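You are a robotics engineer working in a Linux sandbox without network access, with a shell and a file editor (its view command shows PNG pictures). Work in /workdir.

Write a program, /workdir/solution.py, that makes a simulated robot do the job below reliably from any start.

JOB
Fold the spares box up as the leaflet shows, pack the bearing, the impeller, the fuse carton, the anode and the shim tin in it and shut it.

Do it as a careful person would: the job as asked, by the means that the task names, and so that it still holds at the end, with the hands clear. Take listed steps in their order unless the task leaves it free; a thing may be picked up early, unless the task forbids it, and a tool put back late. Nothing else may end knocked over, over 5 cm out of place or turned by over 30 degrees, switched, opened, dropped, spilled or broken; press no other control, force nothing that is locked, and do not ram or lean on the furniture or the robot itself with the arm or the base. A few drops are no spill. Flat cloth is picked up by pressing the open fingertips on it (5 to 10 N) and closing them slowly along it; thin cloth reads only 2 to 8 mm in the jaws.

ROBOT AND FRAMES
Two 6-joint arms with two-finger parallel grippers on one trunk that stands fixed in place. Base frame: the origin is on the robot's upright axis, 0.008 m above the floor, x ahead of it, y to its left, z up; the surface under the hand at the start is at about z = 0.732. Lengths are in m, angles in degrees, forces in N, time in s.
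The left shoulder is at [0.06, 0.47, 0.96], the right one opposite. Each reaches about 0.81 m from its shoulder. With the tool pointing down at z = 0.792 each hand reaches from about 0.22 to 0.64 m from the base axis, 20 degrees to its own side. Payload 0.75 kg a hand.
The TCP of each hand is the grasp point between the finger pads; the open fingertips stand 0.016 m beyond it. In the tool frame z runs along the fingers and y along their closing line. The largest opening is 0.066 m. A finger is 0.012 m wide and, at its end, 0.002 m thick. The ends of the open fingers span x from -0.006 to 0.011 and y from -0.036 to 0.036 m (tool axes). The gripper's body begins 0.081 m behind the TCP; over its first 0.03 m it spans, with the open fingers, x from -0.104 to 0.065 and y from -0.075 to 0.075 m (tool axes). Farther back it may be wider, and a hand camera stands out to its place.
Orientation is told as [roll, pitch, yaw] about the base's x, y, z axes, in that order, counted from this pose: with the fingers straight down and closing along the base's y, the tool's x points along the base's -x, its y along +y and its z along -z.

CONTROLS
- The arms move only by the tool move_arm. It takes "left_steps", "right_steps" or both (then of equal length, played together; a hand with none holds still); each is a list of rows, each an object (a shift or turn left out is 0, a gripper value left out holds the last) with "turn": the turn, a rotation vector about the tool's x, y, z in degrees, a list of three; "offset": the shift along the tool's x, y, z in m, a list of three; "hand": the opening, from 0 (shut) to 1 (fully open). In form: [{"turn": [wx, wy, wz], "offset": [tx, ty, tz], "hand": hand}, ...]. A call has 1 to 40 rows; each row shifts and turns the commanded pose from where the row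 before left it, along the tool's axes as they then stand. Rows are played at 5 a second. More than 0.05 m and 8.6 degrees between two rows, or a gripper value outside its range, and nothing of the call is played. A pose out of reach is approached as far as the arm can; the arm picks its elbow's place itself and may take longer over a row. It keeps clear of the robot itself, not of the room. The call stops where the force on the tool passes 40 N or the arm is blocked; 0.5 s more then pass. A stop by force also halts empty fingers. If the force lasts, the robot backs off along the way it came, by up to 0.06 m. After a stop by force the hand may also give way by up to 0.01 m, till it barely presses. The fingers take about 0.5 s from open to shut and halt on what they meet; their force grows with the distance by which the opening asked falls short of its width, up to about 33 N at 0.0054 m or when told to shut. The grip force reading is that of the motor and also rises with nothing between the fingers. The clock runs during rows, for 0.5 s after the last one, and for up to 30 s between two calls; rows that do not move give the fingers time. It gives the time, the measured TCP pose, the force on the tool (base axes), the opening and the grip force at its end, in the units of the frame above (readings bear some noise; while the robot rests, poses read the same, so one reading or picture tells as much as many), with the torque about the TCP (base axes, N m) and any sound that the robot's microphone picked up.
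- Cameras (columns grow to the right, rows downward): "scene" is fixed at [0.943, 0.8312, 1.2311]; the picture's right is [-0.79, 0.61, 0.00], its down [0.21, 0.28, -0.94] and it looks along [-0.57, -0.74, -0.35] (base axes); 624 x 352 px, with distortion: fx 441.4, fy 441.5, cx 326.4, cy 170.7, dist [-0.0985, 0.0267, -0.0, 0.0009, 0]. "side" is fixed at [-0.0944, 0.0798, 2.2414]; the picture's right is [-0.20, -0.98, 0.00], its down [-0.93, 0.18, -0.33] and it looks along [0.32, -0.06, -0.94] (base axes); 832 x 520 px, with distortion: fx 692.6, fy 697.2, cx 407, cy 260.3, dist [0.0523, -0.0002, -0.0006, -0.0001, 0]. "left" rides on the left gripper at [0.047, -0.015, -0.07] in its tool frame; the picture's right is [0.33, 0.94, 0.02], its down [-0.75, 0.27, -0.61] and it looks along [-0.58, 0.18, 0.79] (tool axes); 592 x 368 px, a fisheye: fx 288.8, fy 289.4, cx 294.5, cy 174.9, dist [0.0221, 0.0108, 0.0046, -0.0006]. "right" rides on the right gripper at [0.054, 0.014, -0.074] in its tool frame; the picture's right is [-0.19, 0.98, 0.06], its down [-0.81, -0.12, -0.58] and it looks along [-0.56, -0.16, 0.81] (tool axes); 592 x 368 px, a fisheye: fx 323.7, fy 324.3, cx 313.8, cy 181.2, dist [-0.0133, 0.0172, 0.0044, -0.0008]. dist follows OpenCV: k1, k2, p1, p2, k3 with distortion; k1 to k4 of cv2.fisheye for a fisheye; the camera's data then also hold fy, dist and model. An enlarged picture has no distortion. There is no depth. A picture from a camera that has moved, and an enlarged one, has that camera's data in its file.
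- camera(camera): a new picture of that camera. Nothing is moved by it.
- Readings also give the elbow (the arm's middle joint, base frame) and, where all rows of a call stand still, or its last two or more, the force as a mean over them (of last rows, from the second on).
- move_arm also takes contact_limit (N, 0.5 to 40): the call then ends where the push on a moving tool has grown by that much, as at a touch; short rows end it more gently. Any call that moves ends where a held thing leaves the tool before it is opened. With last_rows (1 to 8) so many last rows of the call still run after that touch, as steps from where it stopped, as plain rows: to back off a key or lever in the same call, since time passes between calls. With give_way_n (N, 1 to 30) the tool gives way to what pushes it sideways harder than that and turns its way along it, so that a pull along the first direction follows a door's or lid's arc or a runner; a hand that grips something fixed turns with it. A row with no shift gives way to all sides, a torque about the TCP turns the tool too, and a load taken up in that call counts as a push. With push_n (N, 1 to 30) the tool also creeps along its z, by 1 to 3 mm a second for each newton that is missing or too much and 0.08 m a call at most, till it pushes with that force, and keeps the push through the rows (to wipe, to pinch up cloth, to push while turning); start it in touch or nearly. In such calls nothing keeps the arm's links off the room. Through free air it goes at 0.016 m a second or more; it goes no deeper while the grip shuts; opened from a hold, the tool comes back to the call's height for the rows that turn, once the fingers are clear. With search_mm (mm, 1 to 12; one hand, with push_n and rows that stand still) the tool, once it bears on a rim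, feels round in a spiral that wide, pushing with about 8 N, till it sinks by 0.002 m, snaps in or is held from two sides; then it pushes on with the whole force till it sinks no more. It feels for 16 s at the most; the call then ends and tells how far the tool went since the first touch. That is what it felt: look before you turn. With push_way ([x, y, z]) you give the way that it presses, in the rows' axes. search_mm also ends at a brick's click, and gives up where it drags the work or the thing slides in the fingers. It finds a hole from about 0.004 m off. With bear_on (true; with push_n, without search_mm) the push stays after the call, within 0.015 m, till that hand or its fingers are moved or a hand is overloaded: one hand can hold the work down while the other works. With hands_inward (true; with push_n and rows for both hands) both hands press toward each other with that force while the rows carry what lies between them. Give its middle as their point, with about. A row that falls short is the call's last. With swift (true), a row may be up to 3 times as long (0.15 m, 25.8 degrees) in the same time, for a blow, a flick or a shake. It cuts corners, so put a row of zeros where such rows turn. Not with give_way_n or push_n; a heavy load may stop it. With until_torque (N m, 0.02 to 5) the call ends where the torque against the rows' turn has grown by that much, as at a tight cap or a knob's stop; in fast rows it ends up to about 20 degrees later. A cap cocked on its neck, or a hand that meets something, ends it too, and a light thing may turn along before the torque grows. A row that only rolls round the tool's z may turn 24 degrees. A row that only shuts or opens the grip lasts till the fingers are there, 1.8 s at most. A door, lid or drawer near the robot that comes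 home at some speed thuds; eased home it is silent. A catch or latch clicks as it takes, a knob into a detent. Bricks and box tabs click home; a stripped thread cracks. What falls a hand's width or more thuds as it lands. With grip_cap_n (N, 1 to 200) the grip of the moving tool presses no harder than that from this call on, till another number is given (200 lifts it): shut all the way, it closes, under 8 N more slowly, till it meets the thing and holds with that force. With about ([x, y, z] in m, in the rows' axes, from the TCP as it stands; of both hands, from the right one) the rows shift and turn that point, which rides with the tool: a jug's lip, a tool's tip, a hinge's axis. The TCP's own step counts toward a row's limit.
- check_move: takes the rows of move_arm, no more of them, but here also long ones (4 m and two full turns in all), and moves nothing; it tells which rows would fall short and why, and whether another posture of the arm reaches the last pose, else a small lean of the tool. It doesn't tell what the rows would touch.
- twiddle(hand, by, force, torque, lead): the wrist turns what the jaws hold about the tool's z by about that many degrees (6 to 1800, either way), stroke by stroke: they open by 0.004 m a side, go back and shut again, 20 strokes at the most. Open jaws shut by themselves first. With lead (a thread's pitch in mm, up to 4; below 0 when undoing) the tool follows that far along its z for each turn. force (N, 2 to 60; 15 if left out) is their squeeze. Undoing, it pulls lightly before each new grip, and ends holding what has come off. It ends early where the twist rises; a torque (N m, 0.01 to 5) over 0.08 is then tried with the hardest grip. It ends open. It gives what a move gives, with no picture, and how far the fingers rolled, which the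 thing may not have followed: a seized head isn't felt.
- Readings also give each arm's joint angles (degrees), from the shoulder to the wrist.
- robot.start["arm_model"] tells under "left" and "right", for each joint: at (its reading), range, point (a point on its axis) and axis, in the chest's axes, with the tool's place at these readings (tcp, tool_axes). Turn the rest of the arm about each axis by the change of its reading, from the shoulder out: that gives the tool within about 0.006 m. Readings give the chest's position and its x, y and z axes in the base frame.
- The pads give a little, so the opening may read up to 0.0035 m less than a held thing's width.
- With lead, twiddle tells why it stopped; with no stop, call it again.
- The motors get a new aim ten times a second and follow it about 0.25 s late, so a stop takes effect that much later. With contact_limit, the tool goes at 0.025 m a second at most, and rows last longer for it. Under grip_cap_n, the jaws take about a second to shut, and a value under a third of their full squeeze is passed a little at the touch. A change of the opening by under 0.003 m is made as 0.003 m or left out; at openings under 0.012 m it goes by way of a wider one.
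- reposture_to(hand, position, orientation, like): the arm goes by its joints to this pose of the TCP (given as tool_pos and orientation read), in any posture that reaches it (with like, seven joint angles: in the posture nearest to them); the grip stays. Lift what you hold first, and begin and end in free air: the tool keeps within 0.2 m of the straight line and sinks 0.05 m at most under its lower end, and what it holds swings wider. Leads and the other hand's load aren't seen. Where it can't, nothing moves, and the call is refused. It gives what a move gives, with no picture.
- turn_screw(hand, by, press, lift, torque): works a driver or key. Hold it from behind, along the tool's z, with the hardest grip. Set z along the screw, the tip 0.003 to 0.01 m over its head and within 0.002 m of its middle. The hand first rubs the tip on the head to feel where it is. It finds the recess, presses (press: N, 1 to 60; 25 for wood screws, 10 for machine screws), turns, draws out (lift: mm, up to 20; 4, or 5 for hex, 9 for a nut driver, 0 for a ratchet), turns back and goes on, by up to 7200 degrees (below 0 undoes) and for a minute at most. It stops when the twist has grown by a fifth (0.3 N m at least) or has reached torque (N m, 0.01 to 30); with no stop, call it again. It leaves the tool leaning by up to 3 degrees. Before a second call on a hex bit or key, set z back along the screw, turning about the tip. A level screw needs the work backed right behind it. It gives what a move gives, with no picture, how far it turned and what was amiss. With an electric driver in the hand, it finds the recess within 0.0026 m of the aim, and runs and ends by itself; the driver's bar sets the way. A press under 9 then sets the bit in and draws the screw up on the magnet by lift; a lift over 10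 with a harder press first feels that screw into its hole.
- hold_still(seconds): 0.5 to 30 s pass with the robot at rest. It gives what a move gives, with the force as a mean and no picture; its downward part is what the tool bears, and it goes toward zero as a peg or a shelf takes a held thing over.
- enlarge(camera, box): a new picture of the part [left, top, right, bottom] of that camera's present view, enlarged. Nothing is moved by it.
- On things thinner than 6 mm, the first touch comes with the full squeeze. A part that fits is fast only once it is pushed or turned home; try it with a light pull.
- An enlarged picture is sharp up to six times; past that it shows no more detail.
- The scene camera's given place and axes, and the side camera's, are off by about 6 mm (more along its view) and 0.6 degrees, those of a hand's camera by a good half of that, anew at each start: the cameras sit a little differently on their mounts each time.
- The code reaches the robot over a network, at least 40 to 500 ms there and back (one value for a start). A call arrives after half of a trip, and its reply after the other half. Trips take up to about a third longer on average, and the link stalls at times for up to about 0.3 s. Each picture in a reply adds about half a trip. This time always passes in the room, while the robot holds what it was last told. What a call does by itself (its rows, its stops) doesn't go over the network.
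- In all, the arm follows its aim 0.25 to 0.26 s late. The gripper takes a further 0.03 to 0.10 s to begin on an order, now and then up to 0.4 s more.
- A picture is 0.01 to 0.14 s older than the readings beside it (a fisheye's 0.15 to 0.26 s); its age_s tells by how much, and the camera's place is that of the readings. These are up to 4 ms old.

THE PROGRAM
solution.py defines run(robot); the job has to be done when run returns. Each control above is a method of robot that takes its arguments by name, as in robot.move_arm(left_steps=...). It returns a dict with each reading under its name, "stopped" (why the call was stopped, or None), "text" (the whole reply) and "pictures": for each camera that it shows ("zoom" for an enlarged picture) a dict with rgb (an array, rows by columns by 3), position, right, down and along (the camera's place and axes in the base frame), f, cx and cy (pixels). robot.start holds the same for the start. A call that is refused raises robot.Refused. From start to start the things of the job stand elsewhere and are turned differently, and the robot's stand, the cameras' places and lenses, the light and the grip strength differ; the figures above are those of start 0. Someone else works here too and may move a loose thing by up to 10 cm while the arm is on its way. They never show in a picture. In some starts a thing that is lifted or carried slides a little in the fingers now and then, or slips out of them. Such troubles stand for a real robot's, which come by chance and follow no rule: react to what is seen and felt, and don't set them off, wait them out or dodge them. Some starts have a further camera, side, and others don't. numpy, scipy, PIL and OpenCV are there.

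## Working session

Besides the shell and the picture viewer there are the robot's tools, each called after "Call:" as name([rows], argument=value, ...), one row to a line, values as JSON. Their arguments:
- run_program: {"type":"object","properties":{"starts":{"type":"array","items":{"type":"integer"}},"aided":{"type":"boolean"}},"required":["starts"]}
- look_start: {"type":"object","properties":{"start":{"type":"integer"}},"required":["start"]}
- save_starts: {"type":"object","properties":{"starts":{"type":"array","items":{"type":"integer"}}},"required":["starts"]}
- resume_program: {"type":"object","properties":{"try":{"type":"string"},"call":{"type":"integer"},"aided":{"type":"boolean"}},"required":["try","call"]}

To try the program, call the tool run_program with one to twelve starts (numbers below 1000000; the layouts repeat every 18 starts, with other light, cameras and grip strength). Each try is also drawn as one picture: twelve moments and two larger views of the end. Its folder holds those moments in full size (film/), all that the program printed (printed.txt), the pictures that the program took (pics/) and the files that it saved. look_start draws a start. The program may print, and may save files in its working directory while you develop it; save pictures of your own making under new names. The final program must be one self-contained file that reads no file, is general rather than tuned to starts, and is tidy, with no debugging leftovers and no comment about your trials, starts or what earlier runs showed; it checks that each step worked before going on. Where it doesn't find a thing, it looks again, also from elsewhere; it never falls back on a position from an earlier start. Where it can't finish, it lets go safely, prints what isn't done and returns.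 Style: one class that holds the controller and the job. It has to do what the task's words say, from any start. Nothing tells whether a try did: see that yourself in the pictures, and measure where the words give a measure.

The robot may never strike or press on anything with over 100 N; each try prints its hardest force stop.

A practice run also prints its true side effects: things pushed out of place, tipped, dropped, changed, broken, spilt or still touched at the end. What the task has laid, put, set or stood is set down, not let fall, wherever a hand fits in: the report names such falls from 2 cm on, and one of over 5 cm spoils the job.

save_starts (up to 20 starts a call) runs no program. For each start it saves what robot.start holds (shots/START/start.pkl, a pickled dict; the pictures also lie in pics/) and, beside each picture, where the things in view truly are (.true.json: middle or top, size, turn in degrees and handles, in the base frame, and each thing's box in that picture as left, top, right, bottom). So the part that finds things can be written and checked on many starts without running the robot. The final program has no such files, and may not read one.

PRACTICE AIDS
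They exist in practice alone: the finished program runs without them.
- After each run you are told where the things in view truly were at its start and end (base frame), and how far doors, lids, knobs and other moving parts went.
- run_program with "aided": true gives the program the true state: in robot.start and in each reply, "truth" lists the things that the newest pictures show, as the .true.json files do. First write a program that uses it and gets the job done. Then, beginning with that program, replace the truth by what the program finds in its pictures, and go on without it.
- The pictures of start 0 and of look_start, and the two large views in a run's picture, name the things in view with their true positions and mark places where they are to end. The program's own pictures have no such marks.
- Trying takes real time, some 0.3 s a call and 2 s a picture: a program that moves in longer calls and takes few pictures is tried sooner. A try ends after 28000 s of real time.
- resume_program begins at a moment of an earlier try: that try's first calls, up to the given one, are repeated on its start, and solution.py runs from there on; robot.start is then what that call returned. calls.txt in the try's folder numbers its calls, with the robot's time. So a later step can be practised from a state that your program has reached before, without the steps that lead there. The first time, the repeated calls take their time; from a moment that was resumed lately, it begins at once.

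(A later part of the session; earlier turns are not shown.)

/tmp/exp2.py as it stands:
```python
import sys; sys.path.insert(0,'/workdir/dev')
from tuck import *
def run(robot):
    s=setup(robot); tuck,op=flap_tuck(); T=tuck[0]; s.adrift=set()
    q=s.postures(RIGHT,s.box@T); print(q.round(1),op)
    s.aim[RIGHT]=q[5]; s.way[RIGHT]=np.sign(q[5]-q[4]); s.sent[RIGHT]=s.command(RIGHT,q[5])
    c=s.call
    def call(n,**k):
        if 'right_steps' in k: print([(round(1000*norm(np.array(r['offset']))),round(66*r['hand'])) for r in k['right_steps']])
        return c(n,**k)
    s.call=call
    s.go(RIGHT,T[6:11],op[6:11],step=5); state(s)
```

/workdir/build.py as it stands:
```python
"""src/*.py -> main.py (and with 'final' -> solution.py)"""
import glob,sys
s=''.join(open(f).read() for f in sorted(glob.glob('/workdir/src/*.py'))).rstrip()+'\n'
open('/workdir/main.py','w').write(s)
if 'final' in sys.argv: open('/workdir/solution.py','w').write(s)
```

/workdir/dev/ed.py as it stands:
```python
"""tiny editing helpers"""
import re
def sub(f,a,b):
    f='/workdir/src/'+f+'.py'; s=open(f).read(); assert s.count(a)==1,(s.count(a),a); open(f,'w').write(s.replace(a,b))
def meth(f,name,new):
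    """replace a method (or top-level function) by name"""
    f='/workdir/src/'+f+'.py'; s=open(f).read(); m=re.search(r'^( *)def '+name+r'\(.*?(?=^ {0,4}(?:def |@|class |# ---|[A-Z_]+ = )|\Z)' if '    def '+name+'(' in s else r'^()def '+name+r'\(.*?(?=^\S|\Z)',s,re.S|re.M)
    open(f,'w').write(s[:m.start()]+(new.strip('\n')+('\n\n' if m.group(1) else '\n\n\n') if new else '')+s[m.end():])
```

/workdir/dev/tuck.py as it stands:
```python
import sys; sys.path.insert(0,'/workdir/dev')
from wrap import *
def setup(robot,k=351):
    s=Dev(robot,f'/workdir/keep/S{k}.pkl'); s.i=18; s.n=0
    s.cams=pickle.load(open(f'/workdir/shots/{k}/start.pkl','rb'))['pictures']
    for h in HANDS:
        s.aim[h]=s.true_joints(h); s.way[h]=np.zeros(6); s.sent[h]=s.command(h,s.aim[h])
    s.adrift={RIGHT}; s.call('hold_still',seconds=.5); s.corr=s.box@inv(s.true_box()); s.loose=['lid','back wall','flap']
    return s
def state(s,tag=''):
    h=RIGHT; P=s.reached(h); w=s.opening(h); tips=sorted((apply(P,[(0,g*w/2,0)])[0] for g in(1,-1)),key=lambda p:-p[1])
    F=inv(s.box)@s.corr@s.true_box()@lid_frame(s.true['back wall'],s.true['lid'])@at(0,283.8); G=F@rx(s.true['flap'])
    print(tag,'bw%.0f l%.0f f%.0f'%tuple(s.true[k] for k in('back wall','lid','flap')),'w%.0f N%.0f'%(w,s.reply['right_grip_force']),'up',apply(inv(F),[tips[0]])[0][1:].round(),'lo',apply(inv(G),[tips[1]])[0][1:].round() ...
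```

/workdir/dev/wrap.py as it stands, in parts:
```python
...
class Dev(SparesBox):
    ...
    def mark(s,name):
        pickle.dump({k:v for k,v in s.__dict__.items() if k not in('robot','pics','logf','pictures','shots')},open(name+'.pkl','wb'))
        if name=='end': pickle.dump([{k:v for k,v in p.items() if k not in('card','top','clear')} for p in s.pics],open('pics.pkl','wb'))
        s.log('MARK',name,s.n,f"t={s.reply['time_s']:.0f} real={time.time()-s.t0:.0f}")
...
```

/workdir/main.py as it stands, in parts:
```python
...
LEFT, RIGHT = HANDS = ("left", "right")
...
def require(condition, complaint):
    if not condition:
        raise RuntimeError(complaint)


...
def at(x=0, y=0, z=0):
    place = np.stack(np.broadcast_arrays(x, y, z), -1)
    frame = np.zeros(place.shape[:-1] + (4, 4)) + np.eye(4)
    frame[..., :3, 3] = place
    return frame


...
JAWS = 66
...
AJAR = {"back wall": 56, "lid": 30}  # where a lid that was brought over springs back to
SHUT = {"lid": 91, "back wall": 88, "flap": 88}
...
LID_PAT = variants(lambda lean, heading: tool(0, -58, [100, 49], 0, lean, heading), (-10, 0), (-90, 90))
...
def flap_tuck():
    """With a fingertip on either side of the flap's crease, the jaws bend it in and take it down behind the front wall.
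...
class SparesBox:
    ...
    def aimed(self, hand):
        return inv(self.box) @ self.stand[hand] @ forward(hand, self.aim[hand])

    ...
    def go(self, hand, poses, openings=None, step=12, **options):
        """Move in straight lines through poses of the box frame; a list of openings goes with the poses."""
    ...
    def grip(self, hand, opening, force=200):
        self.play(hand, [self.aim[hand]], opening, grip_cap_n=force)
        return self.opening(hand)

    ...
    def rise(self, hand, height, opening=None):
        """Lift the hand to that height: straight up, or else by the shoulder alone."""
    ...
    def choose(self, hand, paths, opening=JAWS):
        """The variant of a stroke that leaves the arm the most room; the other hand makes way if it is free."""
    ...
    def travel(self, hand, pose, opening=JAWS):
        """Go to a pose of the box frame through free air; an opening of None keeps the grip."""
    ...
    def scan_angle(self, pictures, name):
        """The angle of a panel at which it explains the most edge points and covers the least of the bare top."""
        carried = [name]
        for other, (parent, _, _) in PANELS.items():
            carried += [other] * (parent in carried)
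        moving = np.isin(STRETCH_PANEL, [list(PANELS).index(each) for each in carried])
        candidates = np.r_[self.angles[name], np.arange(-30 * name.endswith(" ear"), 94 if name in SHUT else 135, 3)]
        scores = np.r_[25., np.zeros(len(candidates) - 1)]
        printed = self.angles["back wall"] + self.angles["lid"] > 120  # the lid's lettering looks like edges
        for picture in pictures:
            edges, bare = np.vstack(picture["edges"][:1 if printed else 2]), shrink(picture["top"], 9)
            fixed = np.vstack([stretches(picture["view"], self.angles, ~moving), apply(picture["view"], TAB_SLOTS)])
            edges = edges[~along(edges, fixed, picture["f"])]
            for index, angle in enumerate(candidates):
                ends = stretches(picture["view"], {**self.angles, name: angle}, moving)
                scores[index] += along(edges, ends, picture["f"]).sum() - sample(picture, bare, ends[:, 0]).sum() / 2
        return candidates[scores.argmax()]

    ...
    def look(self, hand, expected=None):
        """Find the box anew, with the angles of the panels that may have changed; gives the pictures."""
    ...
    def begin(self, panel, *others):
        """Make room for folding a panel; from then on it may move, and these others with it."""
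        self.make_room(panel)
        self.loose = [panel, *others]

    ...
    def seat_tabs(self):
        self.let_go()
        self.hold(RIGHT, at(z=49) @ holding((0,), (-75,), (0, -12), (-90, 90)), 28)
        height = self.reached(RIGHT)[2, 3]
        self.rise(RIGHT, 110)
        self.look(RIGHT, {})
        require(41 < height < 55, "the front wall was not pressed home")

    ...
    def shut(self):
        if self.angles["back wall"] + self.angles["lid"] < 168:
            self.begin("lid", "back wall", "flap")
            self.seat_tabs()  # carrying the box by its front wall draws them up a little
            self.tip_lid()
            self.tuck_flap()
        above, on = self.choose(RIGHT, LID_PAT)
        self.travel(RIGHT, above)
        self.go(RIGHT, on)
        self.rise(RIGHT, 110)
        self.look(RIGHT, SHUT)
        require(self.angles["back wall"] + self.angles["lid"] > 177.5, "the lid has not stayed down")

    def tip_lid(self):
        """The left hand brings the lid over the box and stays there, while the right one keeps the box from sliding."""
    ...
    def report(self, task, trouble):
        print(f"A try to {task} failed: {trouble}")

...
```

Call:
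resume_program(try="115_start351", call=568, aided=true)

```text
start 351: the program ran to its end; ended at 1630 s after 2 calls; force stops 0; side effects: sb box lid is still touched; picture: runs/121_start351/film.png
truly, at the start (base frame, m): spares box middle [0.381, -0.103, 0.751], turned 21.0 degrees; bearing middle [0.384, -0.399, 0.76], turned 77.0 degrees; spares box inside top [0.38, -0.101, 0.753], turned 21.0 degrees; impeller middle [0.495, -0.364, 0.76], turned 123.0 degrees; fuse carton middle [0.675, -0.428, 0.76], turned -122.0 degrees; anode middle [0.54, 0.221, 0.759], turned 127.0 degrees; shim tin middle [0.339, 0.292, 0.76], turned -120.0 degrees; spares box back wall middle [0.343, -0.003, 0.751], turned to -0.0 degrees (shut 90.0, open 0.0); spares box lid middle [0.308, 0.091, 0.751], turned to 0.0 degrees (shut 90.0, open 0.0); spares box right back ear middle [0.457, 0.039, 0.751], turned to 0.0 degrees (shut 90.0, open 0.0); spares box right lid wing middle [0.411, 0.133, 0.751], turned to 0.0 degrees (shut 90.0, open 0.0); spares box left back ear middle [0.23, -0.046, 0.751], turned to 0.0 degrees (shut 90.0, open 0.0); spares box left lid wing middle [0.203, 0.055, 0.751], turned to 0.0 degrees (shut 90.0, open 0.0); spares box right side middle [0.494, -0.06, 0.751], turned to 0.0 degrees (shut 90.0, open 0.0); spares box lid flap middle [0.274, 0.182, 0.751], turned to 0.0 degrees (shut 90.0, open 0.0); spares box left side middle [0.267, -0.145, 0.751], turned to 0.0 degrees (shut 90.0, open 0.0)
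truly, at the end (base frame, m): spares box middle [0.366, -0.107, 0.751], turned 1.0 degrees; bearing middle [0.315, -0.138, 0.763], turned 141.0 degrees; spares box lid flap middle [0.367, -0.176, 0.806], turned to 91.8 degrees (shut 90.0, open 0.0); spares box wall top middle [0.367, -0.185, 0.8], turned to 89.9 degrees (shut 90.0, open 0.0); spares box back wall middle [0.365, -0.024, 0.776], turned to 86.7 degrees (shut 90.0, open 0.0); spares box front wall middle [0.367, -0.189, 0.776], turned to 89.4 degrees (shut 90.0, open 0.0); spares box inner wall middle [0.367, -0.182, 0.776], turned to 89.2 degrees (shut 90.0, open 0.0); spares box lid middle [0.366, -0.098, 0.813], turned to 83.6 degrees (shut 90.0, open 0.0); spares box left back ear middle [0.296, -0.029, 0.776], turned to 89.4 degrees (shut 90.0, open 0.0); spares box left front ear middle [0.299, -0.186, 0.776], turned to 89.6 degrees (shut 90.0, open 0.0); spares box left lid wing middle [0.275, -0.105, 0.795], turned to 94.2 degrees (shut 90.0, open 0.0); spares box right side middle [0.462, -0.106, 0.776], turned to 89.9 degrees (shut 90.0, open 0.0); spares box left side middle [0.269, -0.108, 0.776], turned to 89.5 degrees (shut 90.0, open 0.0); leaflet middle [0.642, -0.085, 0.882], turned -76.0 degrees
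truly, parts that move: spares box back wall turns from 90 (shut) to 0 (open) degrees: -0 at the start, -0 to 90.7 on the way, 86.7 at the end; spares box lid turns from 90 (shut) to 0 (open) degrees: 0 at the start, 0 to 83.6 on the way, 83.6 at the end; spares box right back ear turns from 90 (shut) to 0 (open) degrees: 0 at the start, 0 to 0 on the way, 0 at the end; spares box right lid wing turns from 90 (shut) to 0 (open) degrees: 0 at the start, 0 to 0 on the way, 0 at the end; spares box left back ear turns from 90 (shut) to 0 (open) degrees: 0 at the start, 0 to 97.2 on the way, 89.4 at the end; spares box left lid wing turns from 90 (shut) to 0 (open) degrees: 0 at the start, 0 to 95 on the way, 94.2 at the end; spares box right side turns from 90 (shut) to 0 (open) degrees: 0 at the start, 0 to 89.9 on the way, 89.9 at the end; spares box lid flap turns from 90 (shut) to 0 (open) degrees: 0 at the start, 0 to 107.8 on the way, 91.8 at the end
[[ 51.7  31.9  73.2 -10.4  88.8  53.2]
 [ 46.2  23.4  91.2  -2.3  68.2  47.2]
 [ 40.5  19.2 104.1   9.6  51.1  34.9]
 [ 37.9  17.9 108.3  19.1  45.1  25.5]
 [ 34.7  17.3 113.   35.1  39.7   9.3]
 [ 31.   18.6 117.7  57.6  37.9 -14. ]
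 [ 28.3  21.1 120.5  74.4  40.6 -32.2]
 [ 26.6  23.8 122.   82.5  43.2 -42.2]
 [ 25.2  26.7 122.9  88.3  45.9 -49.9]
 [ 32.3  20.2 116.7  44.9  35.6  -3.2]
 [ 37.8  20.9 109.8  14.2  43.   28. ]
 [ 42.7  25.  102.3  -0.4  53.5  43. ]
 [ 44.4  27.6  99.4  -4.3  57.1  46.9]] [46.5 46.1 45.4 43.2 39.9 35.9 33.3 33.3 33.9 43.2 59.  60.1 59.7]
[(6, 34), (5, 33), (6, 33), (6, 33), (4, 33), (4, 34), (4, 34), (20, 36), (6, 36), (5, 39), (5, 41), (4, 43), (3, 48), (17, 54), (3, 54), (3, 59)]
 bw87 l84 f92 w59 N1 up [-20.   0.] lo [ 22. -36.] edge [-70.  34.] @1,6,-1,1
```

```bash
cd /workdir && cp solution.py /tmp/exp2.py; cp solution_115.py solution.py
```

```text
(no output)
```

```bash
cd /workdir && python3 - <<'E'
import sys; sys.path.insert(0,'dev')
from ed import *
meth('e_job','shut','''
    def lid_angle(self):
        return self.angles["back wall"] + self.angles["lid"]

    def shut(self):
        if self.lid_angle() < 168:
            self.begin("lid", "back wall", "flap")
            self.seat_tabs()  # carrying the box by its front wall draws them up a little
            self.tip_lid()
            self.bring_lid_down()
        above, on = self.choose(RIGHT, LID_PAT)
        self.travel(RIGHT, above)
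        self.go(RIGHT, on)
        self.rise(RIGHT, 110)
        self.look(RIGHT, SHUT)
        require(self.lid_angle() > 177.5, "the lid has not stayed down")
''')
meth('e_job','tuck_flap','''
    def tuck_flap(self, eased):
        """One try, in which the left hand eases off to that pose, so that the flap clears the front wall."""
        paths, openings = flap_tuck()
        path = self.choose(RIGHT, paths, 45)
        self.travel(RIGHT, path[0], openings[0])
        try:
            self.go(RIGHT, path[1:6], openings[1:6], step=5, grip_cap_n=200)
            self.go(LEFT, eased)
            for rows in (slice(6, 9), slice(9, None)):  # the hand has to get all the way down before the jaws open
                self.go(RIGHT, path[rows], openings[rows], step=5)
        except RuntimeError as trouble:
            self.report("tuck in the flap", trouble)
            self.grip(RIGHT, JAWS)
        self.rise(RIGHT, 150)
        self.look(RIGHT, SHUT)
        return self.lid_angle() > 168

    def bring_lid_down(self):
        """The left hand stays till the flap is in: a lid that springs back from far down catches its wings on the ears."""
        self.busy, self.angles["back wall"] = LEFT, 90
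        try:
            self.look(RIGHT, {"flap": self.angles["flap"], "lid": 58})
            require(self.lid_angle() > 130, "the lid has not come over")
            eased = at(0, 4) @ self.aimed(LEFT)
            require(any(self.tuck_flap(eased) for _ in range(4)), "the flap has not gone in")
        except RuntimeError:
            self.angles.update(AJAR)
            raise
        finally:
            self.busy = None
            self.go(LEFT, at(0, [20, 110], [40, 70]) @ self.aimed(LEFT))
''')
sub('d_look','self.angles["back wall"] + self.angles["lid"] > 120','self.lid_angle() > 120')
E
python3 build.py; cat > solution.py <<'E'
import sys; sys.path.insert(0,'/workdir/dev')
from tuck import *
def run(robot):
    s=setup(robot); s.adrift=set(); s.busy=LEFT
    s.rise(RIGHT,150); s.adrift={RIGHT}; s.look(RIGHT,SHUT); print(s.lid_angle())
    print(s.tuck_flap(s.aimed(LEFT)))
    s.busy=None; s.go(LEFT, at(0, [20, 110], [40, 70]) @ s.aimed(LEFT)); s.shut(); s.mark('end')
E
```

```text
(no output)
```

Call:
resume_program(try="115_start351", call=569, aided=true)

```text
start 351: the program ran to its end; ended at 1719 s after 31 calls; force stops 0; side effects: none; picture: runs/122_start351/film.png
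truly, at the start (base frame, m): spares box middle [0.381, -0.103, 0.751], turned 21.0 degrees; bearing middle [0.384, -0.399, 0.76], turned 77.0 degrees; spares box inside top [0.38, -0.101, 0.753], turned 21.0 degrees; impeller middle [0.495, -0.364, 0.76], turned 123.0 degrees; fuse carton middle [0.675, -0.428, 0.76], turned -122.0 degrees; anode middle [0.54, 0.221, 0.759], turned 127.0 degrees; shim tin middle [0.339, 0.292, 0.76], turned -120.0 degrees; spares box back wall middle [0.343, -0.003, 0.751], turned to -0.0 degrees (shut 90.0, open 0.0); spares box lid middle [0.308, 0.091, 0.751], turned to 0.0 degrees (shut 90.0, open 0.0); spares box right back ear middle [0.457, 0.039, 0.751], turned to 0.0 degrees (shut 90.0, open 0.0); spares box right lid wing middle [0.411, 0.133, 0.751], turned to 0.0 degrees (shut 90.0, open 0.0); spares box left back ear middle [0.23, -0.046, 0.751], turned to 0.0 degrees (shut 90.0, open 0.0); spares box left lid wing middle [0.203, 0.055, 0.751], turned to 0.0 degrees (shut 90.0, open 0.0); spares box right side middle [0.494, -0.06, 0.751], turned to 0.0 degrees (shut 90.0, open 0.0); spares box lid flap middle [0.274, 0.182, 0.751], turned to 0.0 degrees (shut 90.0, open 0.0); spares box left side middle [0.267, -0.145, 0.751], turned to 0.0 degrees (shut 90.0, open 0.0)
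truly, at the end (base frame, m): bearing middle [0.315, -0.139, 0.763], turned 141.0 degrees; spares box wall top middle [0.367, -0.185, 0.8], turned to 90.0 degrees (shut 90.0, open 0.0); spares box lid flap middle [0.366, -0.177, 0.778], turned to 86.5 degrees (shut 90.0, open 0.0); spares box front wall middle [0.367, -0.188, 0.776], turned to 89.4 degrees (shut 90.0, open 0.0); spares box inner wall middle [0.366, -0.181, 0.776], turned to 89.2 degrees (shut 90.0, open 0.0); spares box lid middle [0.366, -0.099, 0.799], turned to 93.2 degrees (shut 90.0, open 0.0); spares box back wall middle [0.365, -0.024, 0.776], turned to 87.5 degrees (shut 90.0, open 0.0); spares box right lid wing middle [0.457, -0.101, 0.78], turned to 93.6 degrees (shut 90.0, open 0.0); spares box left back ear middle [0.296, -0.029, 0.776], turned to 89.4 degrees (shut 90.0, open 0.0); spares box left lid wing middle [0.275, -0.103, 0.78], turned to 93.7 degrees (shut 90.0, open 0.0); spares box right side middle [0.462, -0.106, 0.776], turned to 89.9 degrees (shut 90.0, open 0.0); spares box left side middle [0.269, -0.108, 0.776], turned to 89.5 degrees (shut 90.0, open 0.0); leaflet middle [0.642, -0.085, 0.882], turned -76.0 degrees
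truly, parts that move: spares box back wall turns from 90 (shut) to 0 (open) degrees: -0 at the start, -0 to 90.7 on the way, 87.5 at the end; spares box lid turns from 90 (shut) to 0 (open) degrees: 0 at the start, 0 to 93.2 on the way, 93.2 at the end; spares box right back ear turns from 90 (shut) to 0 (open) degrees: 0 at the start, 0 to 90 on the way, 89.4 at the end; spares box right lid wing turns from 90 (shut) to 0 (open) degrees: 0 at the start, 0 to 94.2 on the way, 93.6 at the end; spares box left back ear turns from 90 (shut) to 0 (open) degrees: 0 at the start, 0 to 97.2 on the way, 89.4 at the end; spares box left lid wing turns from 90 (shut) to 0 (open) degrees: 0 at the start, 0 to 95 on the way, 93.7 at the end; spares box right side turns from 90 (shut) to 0 (open) degrees: 0 at the start, 0 to 89.9 on the way, 89.9 at the end; spares box lid flap turns from 90 (shut) to 0 (open) degrees: 0 at the start, 0 to 117.1 on the way, 86.5 at the end
154.40968158570445
True
```

```bash
cd /workdir && cp solution.py /tmp/exp3.py; cp solution_115.py solution.py; cat runs/122_start351/log.txt | cut -c1-150
```

```text
2 r rise [ -2 -77 140] w59 N0 P-22 bw86 fl47 l68 @1,6,-1,1
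3 r travel/anchor [  0 -75 153] w0 N0 P0  @1,6,-1,1
4 r view/travel [ 75   5 182] w66 N0 P-0  @1,6,-1,1
6 r view/travel [-91 -38 171] w66 N0 P-0  @1,6,-1,1
8 r view/travel [  -6 -116  185] w66 N0 P2  @1,6,-1,1
9 LOOK q0.91 1s [-2  4  0] bw87/85 l68/68 fl45/47
10 r tuck_flap/travel [  1 -34 150] w47 N0 P2  @3,2,-1,1
11 r tuck_flap [  0 -48  87] w37 N1 P1 fl103 l73 @3,2,-1,1
12 l tuck_flap [-1 59 56] w66 N0 P1 fl105 @3,2,-1,1
13 r tuck_flap [  1 -47  62] w34 N2 P3 fl117 l81 @3,2,-1,1
14 r tuck_flap [  1 -79  55] w59 N0 P2 fl88 l91 @3,2,-1,1
15 r tuck_flap/rise [  0 -78 150] w59 N0 P-2  @3,2,-1,1
16 r view/travel [ 64  -2 163] w66 N0 P-2  @3,2,-1,1
18 r view/travel [-68 -18 168] w66 N0 P-1  @3,2,-1,1
20 r view/travel [   4 -108  171] w66 N0 P0  @3,2,-1,1
21 LOOK q0.87 1s [-4  5  0] bw89/87 l90/91 fl81/88
22 l  [  1 168 135] w66 N0 P13  @5,1,-1,1
23 r shut/travel [  1 -58 101] w66 N0 P1  @5,1,-1,1
24 r shut [  0 -59  49] w66 N0 P1 fl86 l93 @5,1,-1,1
25 r shut/rise [  0 -59 109] w66 N0 P-2  @5,1,-1,1
26 r view/travel [ 73  -7 190] w66 N0 P0  @5,1,-1,1
28 r view/travel [-64 -18 153] w66 N0 P0  @5,1,-1,1
30 r view/travel [ -5 -76 139] w66 N0 P3  @5,1,-1,1
31 LOOK q0.88 1s [1 4 0] bw90/88 l92/93 fl89/86
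MARK end 31 t=1719 real=147
```

```bash
cd /workdir && ls && cat build.py && diff -r src src_115 | head -200
```

```text
__pycache__
build.py
dev
keep
main.py
main_092.py
pics
runs
shots
solution.py
solution_073.py
solution_092.py
solution_095.py
solution_103.py
solution_105.py
solution_109.py
solution_115.py
src
src_092
src_095
src_103
src_105
src_109
src_115
start0
"""src/*.py -> main.py (and with 'final' -> solution.py)"""
import glob,sys
s=''.join(open(f).read() for f in sorted(glob.glob('/workdir/src/*.py'))).rstrip()+'\n'
open('/workdir/main.py','w').write(s)
if 'final' in sys.argv: open('/workdir/solution.py','w').write(s)
diff -r src/d_look.py src_115/d_look.py
48c48
<         printed = self.lid_angle() > 120  # the lid's lettering looks like edges
---
>         printed = self.angles["back wall"] + self.angles["lid"] > 120  # the lid's lettering looks like edges
diff -r src/e_job.py src_115/e_job.py
574,576d573
<     def lid_angle(self):
<         return self.angles["back wall"] + self.angles["lid"]
< 
578c575
<         if self.lid_angle() < 168:
---
>         if self.angles["back wall"] + self.angles["lid"] < 168:
582c579
<             self.bring_lid_down()
---
>             self.tuck_flap()
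588c585
<         require(self.lid_angle() > 177.5, "the lid has not stayed down")
---
>         require(self.angles["back wall"] + self.angles["lid"] > 177.5, "the lid has not stayed down")
600,618c597,598
<     def tuck_flap(self, eased):
<         """One try, in which the left hand eases off to that pose, so that the flap clears the front wall."""
<         paths, openings = flap_tuck()
<         path = self.choose(RIGHT, paths, 45)
<         self.travel(RIGHT, path[0], openings[0])
<         try:
<             self.go(RIGHT, path[1:6], openings[1:6], step=5, grip_cap_n=200)
<             self.go(LEFT, eased)
<             for rows in (slice(6, 9), slice(9, None)):  # the hand has to get all the way down before the jaws open
<                 self.go(RIGHT, path[rows], openings[rows], step=5)
<         except RuntimeError as trouble:
<             self.report("tuck in the flap", trouble)
<             self.grip(RIGHT, JAWS)
<         self.rise(RIGHT, 150)
<         self.look(RIGHT, SHUT)
<         return self.lid_angle() > 168
< 
<     def bring_lid_down(self):
<         """The left hand stays till the flap is in: a lid that springs back from far down catches its wings on the ears."""
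---
>     def tuck_flap(self):
>         tuck, openings = flap_tuck()
622,627c602,607
<             require(self.lid_angle() > 130, "the lid has not come over")
<             eased = at(0, 4) @ self.aimed(LEFT)
<             require(any(self.tuck_flap(eased) for _ in range(4)), "the flap has not gone in")
<         except RuntimeError:
<             self.angles.update(AJAR)
<             raise
---
>             require(self.angles["back wall"] + self.angles["lid"] > 130, "the lid has not come over")
>             tuck = self.choose(RIGHT, tuck, 45)
>             self.travel(RIGHT, tuck[0], openings[0])
>             self.go(RIGHT, tuck[1:6], openings[1:6], step=5, grip_cap_n=200)
>             self.go(LEFT, at(0, 4) @ self.aimed(LEFT))  # the back wall leans back, so the flap clears the front one
>             self.go(RIGHT, tuck[6:], openings[6:], step=5)
629a610
>             self.angles.update(AJAR)
630a612,614
>         self.rise(RIGHT, 110)
>         self.look(RIGHT, SHUT)
>         require(self.angles["back wall"] + self.angles["lid"] > 168, "the flap has not gone in")
```

```bash
cd /workdir && python3 build.py final && cp solution.py solution_123.py && cp -r src src_123 && python3 -c "import solution; print('ok')" && wc -l solution.py && sed -n 555,700p src/e_job.py
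```

```text
ok
2068 solution.py
            self.packed.pop(each, None)
            if in_box(inv(self.box) @ place):
                self.packed[each] = inv(self.box) @ self.spares.pop(each)
        require(name in self.packed, f"the {name} is not in the box")

    def pack(self, name):
        """Pack a spare, and lay anew any that would keep the lid from going down."""
        self.let_go()
        for each in SPARES:
            if each in self.spares and in_box(inv(self.box) @ self.spares[each]):  # left there by a move that broke off
                self.take_stock(RIGHT, each)
        if not self.packed or self.gaps(self.box).min(initial=99) < 45:
            self.make_room("lid", gap=75)
        for each in [name, *list(SPARES)[:list(SPARES).index(name) + 1]]:
            if each in self.packed and self.bars_lid(each):
                self.spares[each] = self.box @ self.packed.pop(each)
            if each not in self.packed:
                self.take_stock(self.stow(each), each)

    def lid_angle(self):
        return self.angles["back wall"] + self.angles["lid"]

    def shut(self):
        if self.lid_angle() < 168:
            self.begin("lid", "back wall", "flap")
            self.seat_tabs()  # carrying the box by its front wall draws them up a little
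            self.tip_lid()
            self.bring_lid_down()
        above, on = self.choose(RIGHT, LID_PAT)
        self.travel(RIGHT, above)
        self.go(RIGHT, on)
        self.rise(RIGHT, 110)
        self.look(RIGHT, SHUT)
        require(self.lid_angle() > 177.5, "the lid has not stayed down")

    def tip_lid(self):
        """The left hand brings the lid over the box and stays there, while the right one keeps the box from sliding."""
        push, back = self.choose(LEFT, lid_push(), 30), self.choose(RIGHT, BACKSTOP)
        self.travel(RIGHT, back[0])
        self.go(RIGHT, back[1])
        self.travel(LEFT, push[0], 0)
        self.angles.update(AJAR)
        self.go(LEFT, push[1:], np.interp(LID_PUSH[1:, 0], [30, 70], [0, JAWS]), grip_cap_n=200)
        self.go(RIGHT, back[0], step=20)

    def tuck_flap(self, eased):
        """One try, in which the left hand eases off to that pose, so that the flap clears the front wall."""
        paths, openings = flap_tuck()
        path = self.choose(RIGHT, paths, 45)
        self.travel(RIGHT, path[0], openings[0])
        try:
            self.go(RIGHT, path[1:6], openings[1:6], step=5, grip_cap_n=200)
            self.go(LEFT, eased)
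            for rows in (slice(6, 9), slice(9, None)):  # the hand has to get all the way down before the jaws open
                self.go(RIGHT, path[rows], openings[rows], step=5)
        except RuntimeError as trouble:
            self.report("tuck in the flap", trouble)
            self.grip(RIGHT, JAWS)
        self.rise(RIGHT, 150)
        self.look(RIGHT, SHUT)
        return self.lid_angle() > 168

    def bring_lid_down(self):
        """The left hand stays till the flap is in: a lid that springs back from far down catches its wings on the ears."""
        self.busy, self.angles["back wall"] = LEFT, 90
        try:
            self.look(RIGHT, {"flap": self.angles["flap"], "lid": 58})
            require(self.lid_angle() > 130, "the lid has not come over")
            eased = at(0, 4) @ self.aimed(LEFT)
            require(any(self.tuck_flap(eased) for _ in range(4)), "the flap has not gone in")
        except RuntimeError:
            self.angles.update(AJAR)
            raise
        finally:
            self.busy = None
            self.go(LEFT, at(0, [20, 110], [40, 70]) @ self.aimed(LEFT))

    # ------------------------------------------------------------ the job

    def let_go(self):
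        """Set down a spare that is held, open both hands and take them out of the box."""
        self.busy, load, self.load = None, self.load, None
        for hand in HANDS:
            self.set_press(hand, 0)
            squeezing = self.reply[hand + "_grip_force"] > 2
            if load and squeezing and 15 < self.opening(hand) < 60:
                with suppress(RuntimeError):
                    self.go(hand, at(z=5 - self.aimed(hand)[2, 3]) @ self.aimed(hand), contact_limit=18)
            if load or squeezing or self.opening(hand) < 22:
                self.grip(hand, self.opening(hand) + 24)
            self.rise(hand, 75)

    def steps(self):
        """What is to be done, and how."""
        def both(task, step, *hand):
            return [(task.format(name), step, g, *hand) for g, name in SIDES.items()]

        return [("find the blank", self.fetch_blank),
                *both("fold up the {} side", self.fold_side),
                *both("fold in the {} front ear", self.fold_ear, RIGHT),
                ("raise the front wall", self.raise_front_wall),
                ("roll the front wall over and lock its tabs", self.lock_front_wall),
                *both("fold in the {} back ear", self.fold_ear, LEFT),
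                ("raise the back wall", self.raise_back_wall),
                *both("fold in the {} wing", self.fold_wing),
                ("fold in the flap", self.fold_flap),
                *[("pack the " + name, self.pack, name) for name in SPARES],
                ("shut the lid", self.shut)]

    def attempt(self, task, step, *arguments):
        """Try a step a few times, looking at the box anew after each failure."""
        for retry in range(5):
            try:
                if retry:
                    self.let_go()
                if retry and self.surveyed:
                    self.look(LEFT if "lid" in self.loose else RIGHT)
                self.loose = []
                step(*arguments)
                return True
            except (RuntimeError, self.robot.Refused) as trouble:
                self.report(task, trouble)
        return False

    def report(self, task, trouble):
        print(f"A try to {task} failed: {trouble}")

    def work(self):
        steps = self.steps()
        while steps and self.attempt(*steps[0]):
            steps.pop(0)
        self.attempt("let go", self.let_go)
        for hand in RIGHT, LEFT:
            self.attempt(f"park the {hand} hand", self.park, hand)
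        print("Not done: " + "; ".join(step[0] for step in steps) if steps else "The box is packed and shut.")


def run(robot):
    SparesBox(robot).work()
```

Call:
run_program(starts=[356,357,358,359,360,361,362,363,364,365,366,367])

```text
start 356: the program ran to its end; ended at 1966 s after 672 calls; force stops 0; side effects: none; picture: runs/123_start356/film.png
truly, at the start (base frame, m): spares box middle [0.351, -0.215, 0.751], turned 31.0 degrees; bearing middle [0.356, 0.142, 0.759], turned 124.0 degrees; spares box inside top [0.35, -0.213, 0.752], turned 31.0 degrees; impeller middle [0.533, -0.561, 0.76], turned 11.0 degrees; fuse carton middle [0.428, -0.506, 0.759], turned -129.0 degrees; anode middle [0.505, -0.468, 0.759], turned -39.0 degrees; shim tin middle [0.299, 0.193, 0.759], turned -72.0 degrees; spares box right lid wing middle [0.339, 0.023, 0.751], turned to 0.0 degrees (shut 90.0, open 0.0); spares box right back ear middle [0.401, -0.062, 0.751], turned to 0.0 degrees (shut 90.0, open 0.0); spares box lid middle [0.245, -0.037, 0.751], turned to -0.0 degrees (shut 90.0, open 0.0); spares box back wall middle [0.297, -0.123, 0.751], turned to -0.0 degrees (shut 90.0, open 0.0); spares box lid flap middle [0.196, 0.046, 0.751], turned to 0.0 degrees (shut 90.0, open 0.0); spares box right side middle [0.455, -0.153, 0.751], turned to 0.0 degrees (shut 90.0, open 0.0); spares box left lid wing middle [0.148, -0.091, 0.751], turned to 0.0 degrees (shut 90.0, open 0.0); spares box left front ear middle [0.302, -0.369, 0.751], turned to -0.0 degrees (shut 90.0, open 0.0); spares box left back ear middle [0.193, -0.186, 0.751], turned to 0.0 degrees (shut 90.0, open 0.0)
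truly, at the end (base frame, m): spares box middle [0.373, -0.111, 0.751], turned 1.0 degrees; bearing middle [0.326, -0.08, 0.762], turned 78.0 degrees; spares box inside top [0.373, -0.11, 0.752], turned 1.0 degrees; impeller middle [0.323, -0.145, 0.763], turned 16.0 degrees; fuse carton middle [0.418, -0.139, 0.762], turned -149.0 degrees; anode middle [0.369, -0.116, 0.762], turned -148.0 degrees; shim tin middle [0.421, -0.082, 0.762], turned 89.0 degrees; spares box wall top middle [0.374, -0.19, 0.8], turned to 88.8 degrees (shut 90.0, open 0.0); spares box left front ear middle [0.306, -0.191, 0.775], turned to 89.6 degrees (shut 90.0, open 0.0); spares box front wall middle [0.374, -0.193, 0.775], turned to 89.4 degrees (shut 90.0, open 0.0); spares box inner wall middle [0.374, -0.186, 0.776], turned to 90.4 degrees (shut 90.0, open 0.0); spares box lid flap middle [0.374, -0.182, 0.779], turned to 86.9 degrees (shut 90.0, open 0.0); spares box right front ear middle [0.441, -0.189, 0.775], turned to 89.6 degrees (shut 90.0, open 0.0); spares box lid middle [0.373, -0.104, 0.799], turned to 92.7 degrees (shut 90.0, open 0.0); spares box left lid wing middle [0.282, -0.109, 0.781], turned to 95.3 degrees (shut 90.0, open 0.0); spares box left side middle [0.276, -0.113, 0.775], turned to 89.6 degrees (shut 90.0, open 0.0)
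truly, parts that move: spares box right lid wing turns from 90 (shut) to 0 (open) degrees: 0 at the start, -0.2 to 172 on the way, 95 at the end; spares box right back ear turns from 90 (shut) to 0 (open) degrees: 0 at the start, -6.2 to 172 on the way, 89.7 at the end; spares box lid turns from 90 (shut) to 0 (open) degrees: -0 at the start, -1.6 to 92.7 on the way, 92.7 at the end; spares box back wall turns from 90 (shut) to 0 (open) degrees: -0 at the start, -0.4 to 90.9 on the way, 87.5 at the end; spares box lid flap turns from 90 (shut) to 0 (open) degrees: 0 at the start, -40.8 to 109.9 on the way, 86.9 at the end; spares box right side turns from 90 (shut) to 0 (open) degrees: 0 at the start, 0 to 137.6 on the way, 90.3 at the end; spares box left lid wing turns from 90 (shut) to 0 (open) degrees: 0 at the start, 0 to 172 on the way, 95.3 at the end; spares box left front ear turns from 90 (shut) to 0 (open) degrees: -0 at the start, -50.6 to 172 on the way, 89.6 at the end
A try to lift the far side failed: the right hand does not reach
The box is packed and shut.

start 357: the program ran to its end; ended at 1748 s after 587 calls; force stops 0; side effects: none; picture: runs/123_start357/film.png
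truly, at the start (base frame, m): spares box middle [0.429, -0.098, 0.738], turned 5.0 degrees; bearing middle [0.593, 0.247, 0.747], turned -52.0 degrees; spares box inside top [0.429, -0.096, 0.739], turned 5.0 degrees; impeller middle [0.462, -0.418, 0.747], turned -2.0 degrees; fuse carton middle [0.596, -0.444, 0.746], turned 59.0 degrees; anode middle [0.417, 0.316, 0.746], turned -91.0 degrees; shim tin middle [0.769, -0.365, 0.746], turned 4.0 degrees; spares box left lid wing middle [0.3, 0.102, 0.738], turned to 0.0 degrees (shut 90.0, open 0.0); spares box left back ear middle [0.299, -0.003, 0.738], turned to 0.0 degrees (shut 90.0, open 0.0); spares box lid middle [0.411, 0.108, 0.738], turned to 0.0 degrees (shut 90.0, open 0.0); spares box back wall middle [0.42, 0.008, 0.738], turned to -0.0 degrees (shut 90.0, open 0.0); spares box lid flap middle [0.402, 0.205, 0.738], turned to 0.0 degrees (shut 90.0, open 0.0); spares box inner wall middle [0.443, -0.259, 0.738], turned to -0.0 degrees (shut 90.0, open 0.0); spares box left side middle [0.308, -0.109, 0.738], turned to 0.0 degrees (shut 90.0, open 0.0); spares box wall top middle [0.441, -0.232, 0.738], turned to -0.0 degrees (shut 90.0, open 0.0); spares box right lid wing middle [0.521, 0.121, 0.738], turned to 0.0 degrees (shut 90.0, open 0.0)
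truly, at the end (base frame, m): spares box middle [0.386, -0.092, 0.738], turned -7.0 degrees; bearing middle [0.341, -0.049, 0.75], turned -78.0 degrees; spares box inside top [0.387, -0.09, 0.739], turned -7.0 degrees; impeller middle [0.337, -0.117, 0.75], turned 8.0 degrees; fuse carton middle [0.426, -0.122, 0.749], turned 24.0 degrees; anode middle [0.398, -0.081, 0.749], turned 112.0 degrees; shim tin middle [0.44, -0.062, 0.749], turned -7.0 degrees; spares box wall top middle [0.377, -0.17, 0.787], turned to 88.6 degrees (shut 90.0, open 0.0); spares box left front ear middle [0.31, -0.162, 0.763], turned to 89.6 degrees (shut 90.0, open 0.0); spares box front wall middle [0.377, -0.173, 0.763], turned to 89.4 degrees (shut 90.0, open 0.0); spares box inner wall middle [0.378, -0.166, 0.763], turned to 90.6 degrees (shut 90.0, open 0.0); spares box lid flap middle [0.378, -0.162, 0.767], turned to 87.2 degrees (shut 90.0, open 0.0); spares box right front ear middle [0.444, -0.178, 0.762], turned to 89.6 degrees (shut 90.0, open 0.0); spares box lid middle [0.387, -0.085, 0.787], turned to 92.4 degrees (shut 90.0, open 0.0); spares box left lid wing middle [0.299, -0.077, 0.769], turned to 101.0 degrees (shut 90.0, open 0.0); spares box left side middle [0.29, -0.08, 0.763], turned to 89.2 degrees (shut 90.0, open 0.0)
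truly, parts that move: spares box left lid wing turns from 90 (shut) to 0 (open) degrees: 0 at the start, 0 to 172 on the way, 101 at the end; spares box left back ear turns from 90 (shut) to 0 (open) degrees: 0 at the start, -45.6 to 172 on the way, 89.4 at the end; spares box lid turns from 90 (shut) to 0 (open) degrees: 0 at the start, -2.2 to 92.4 on the way, 92.4 at the end; spares box back wall turns from 90 (shut) to 0 (open) degrees: -0 at the start, -0.2 to 91 on the way, 87.5 at the end; spares box lid flap turns from 90 (shut) to 0 (open) degrees: 0 at the start, -39.8 to 113.3 on the way, 87.2 at the end; spares box inner wall turns from 90 (shut) to 0 (open) degrees: -0 at the start, -0.4 to 110.5 on the way, 90.6 at the end; spares box left side turns from 90 (shut) to 0 (open) degrees: 0 at the start, 0 to 151.5 on the way, 89.2 at the end; spares box wall top turns from 90 (shut) to 0 (open) degrees: -0 at the start, -0 to 97.1 on the way, 88.6 at the end
The box is packed and shut.

start 358: the program ran to its end; ended at 1951 s after 611 calls; force stops 0; side effects: none; picture: runs/123_start358/film.png
truly, at the start (base frame, m): spares box middle [0.354, -0.115, 0.751], turned 5.0 degrees; bearing middle [0.54, 0.195, 0.76], turned -22.0 degrees; spares box inside top [0.354, -0.114, 0.752], turned 5.0 degrees; impeller middle [0.467, 0.23, 0.76], turned -46.0 degrees; fuse carton middle [0.499, -0.383, 0.759], turned 74.0 degrees; anode middle [0.281, -0.393, 0.759], turned 18.0 degrees; shim tin middle [0.639, -0.432, 0.76], turned 173.0 degrees; spares box back wall middle [0.345, -0.01, 0.751], turned to -0.0 degrees (shut 90.0, open 0.0); spares box lid middle [0.336, 0.091, 0.751], turned to 0.0 degrees (shut 90.0, open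 0.0); spares box right back ear middle [0.465, 0.001, 0.751], turned to 0.0 degrees (shut 90.0, open 0.0); spares box right lid wing middle [0.446, 0.104, 0.751], turned to 0.0 degrees (shut 90.0, open 0.0); spares box left back ear middle [0.224, -0.021, 0.751], turned to 0.0 degrees (shut 90.0, open 0.0); spares box left lid wing middle [0.225, 0.084, 0.751], turned to 0.0 degrees (shut 90.0, open 0.0); spares box lid flap middle [0.327, 0.187, 0.751], turned to 0.0 degrees (shut 90.0, open 0.0); spares box right side middle [0.475, -0.105, 0.751], turned to 0.0 degrees (shut 90.0, open 0.0); spares box left side middle [0.233, -0.126, 0.751], turned to 0.0 degrees (shut 90.0, open 0.0)
truly, at the end (base frame, m): spares box middle [0.348, -0.123, 0.751], turned -4.0 degrees; bearing middle [0.307, -0.085, 0.763], turned -43.0 degrees; spares box inside top [0.348, -0.121, 0.752], turned -4.0 degrees; impeller middle [0.351, -0.131, 0.763], turned 145.0 degrees; fuse carton middle [0.293, -0.15, 0.762], turned 72.0 degrees; anode middle [0.399, -0.091, 0.762], turned 100.0 degrees; shim tin middle [0.4, -0.163, 0.763], turned 135.0 degrees; spares box wall top middle [0.342, -0.201, 0.8], turned to 88.9 degrees (shut 90.0, open 0.0); spares box front wall middle [0.342, -0.204, 0.776], turned to 89.4 degrees (shut 90.0, open 0.0); spares box left front ear middle [0.275, -0.196, 0.776], turned to 89.6 degrees (shut 90.0, open 0.0); spares box inner wall middle [0.342, -0.197, 0.776], turned to 90.2 degrees (shut 90.0, open 0.0); spares box lid flap middle [0.343, -0.193, 0.779], turned to 87.0 degrees (shut 90.0, open 0.0); spares box lid middle [0.349, -0.116, 0.8], turned to 92.7 degrees (shut 90.0, open 0.0); spares box left lid wing middle [0.26, -0.112, 0.781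], turned to 101.6 degrees (shut 90.0, open 0.0); spares box left side middle [0.252, -0.115, 0.776], turned to 89.2 degrees (shut 90.0, open 0.0); spares box right lid wing middle [0.438, -0.126, 0.781], turned to 97.0 degrees (shut 90.0, open 0.0)
truly, parts that move: spares box back wall turns from 90 (shut) to 0 (open) degrees: -0 at the start, -0.5 to 90.9 on the way, 87.5 at the end; spares box lid turns from 90 (shut) to 0 (open) degrees: 0 at the start, -1.9 to 92.7 on the way, 92.7 at the end; spares box right back ear turns from 90 (shut) to 0 (open) degrees: 0 at the start, -11.9 to 172 on the way, 89.7 at the end; spares box right lid wing turns from 90 (shut) to 0 (open) degrees: 0 at the start, 0 to 172 on the way, 97 at the end; spares box left back ear turns from 90 (shut) to 0 (open) degrees: 0 at the start, -23.4 to 172 on the way, 89.4 at the end; spares box left lid wing turns from 90 (shut) to 0 (open) degrees: 0 at the start, 0 to 172 on the way, 101.6 at the end; spares box lid flap turns from 90 (shut) to 0 (open) degrees: 0 at the start, -41 to 116.2 on the way, 87 at the end; spares box right side turns from 90 (shut) to 0 (open) degrees: 0 at the start, 0 to 140.3 on the way, 90.1 at the end
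The box is packed and shut.

start 359: the program ran to its end; ended at 1659 s after 602 calls; force stops 0; side effects: none; picture: runs/123_start359/film.png
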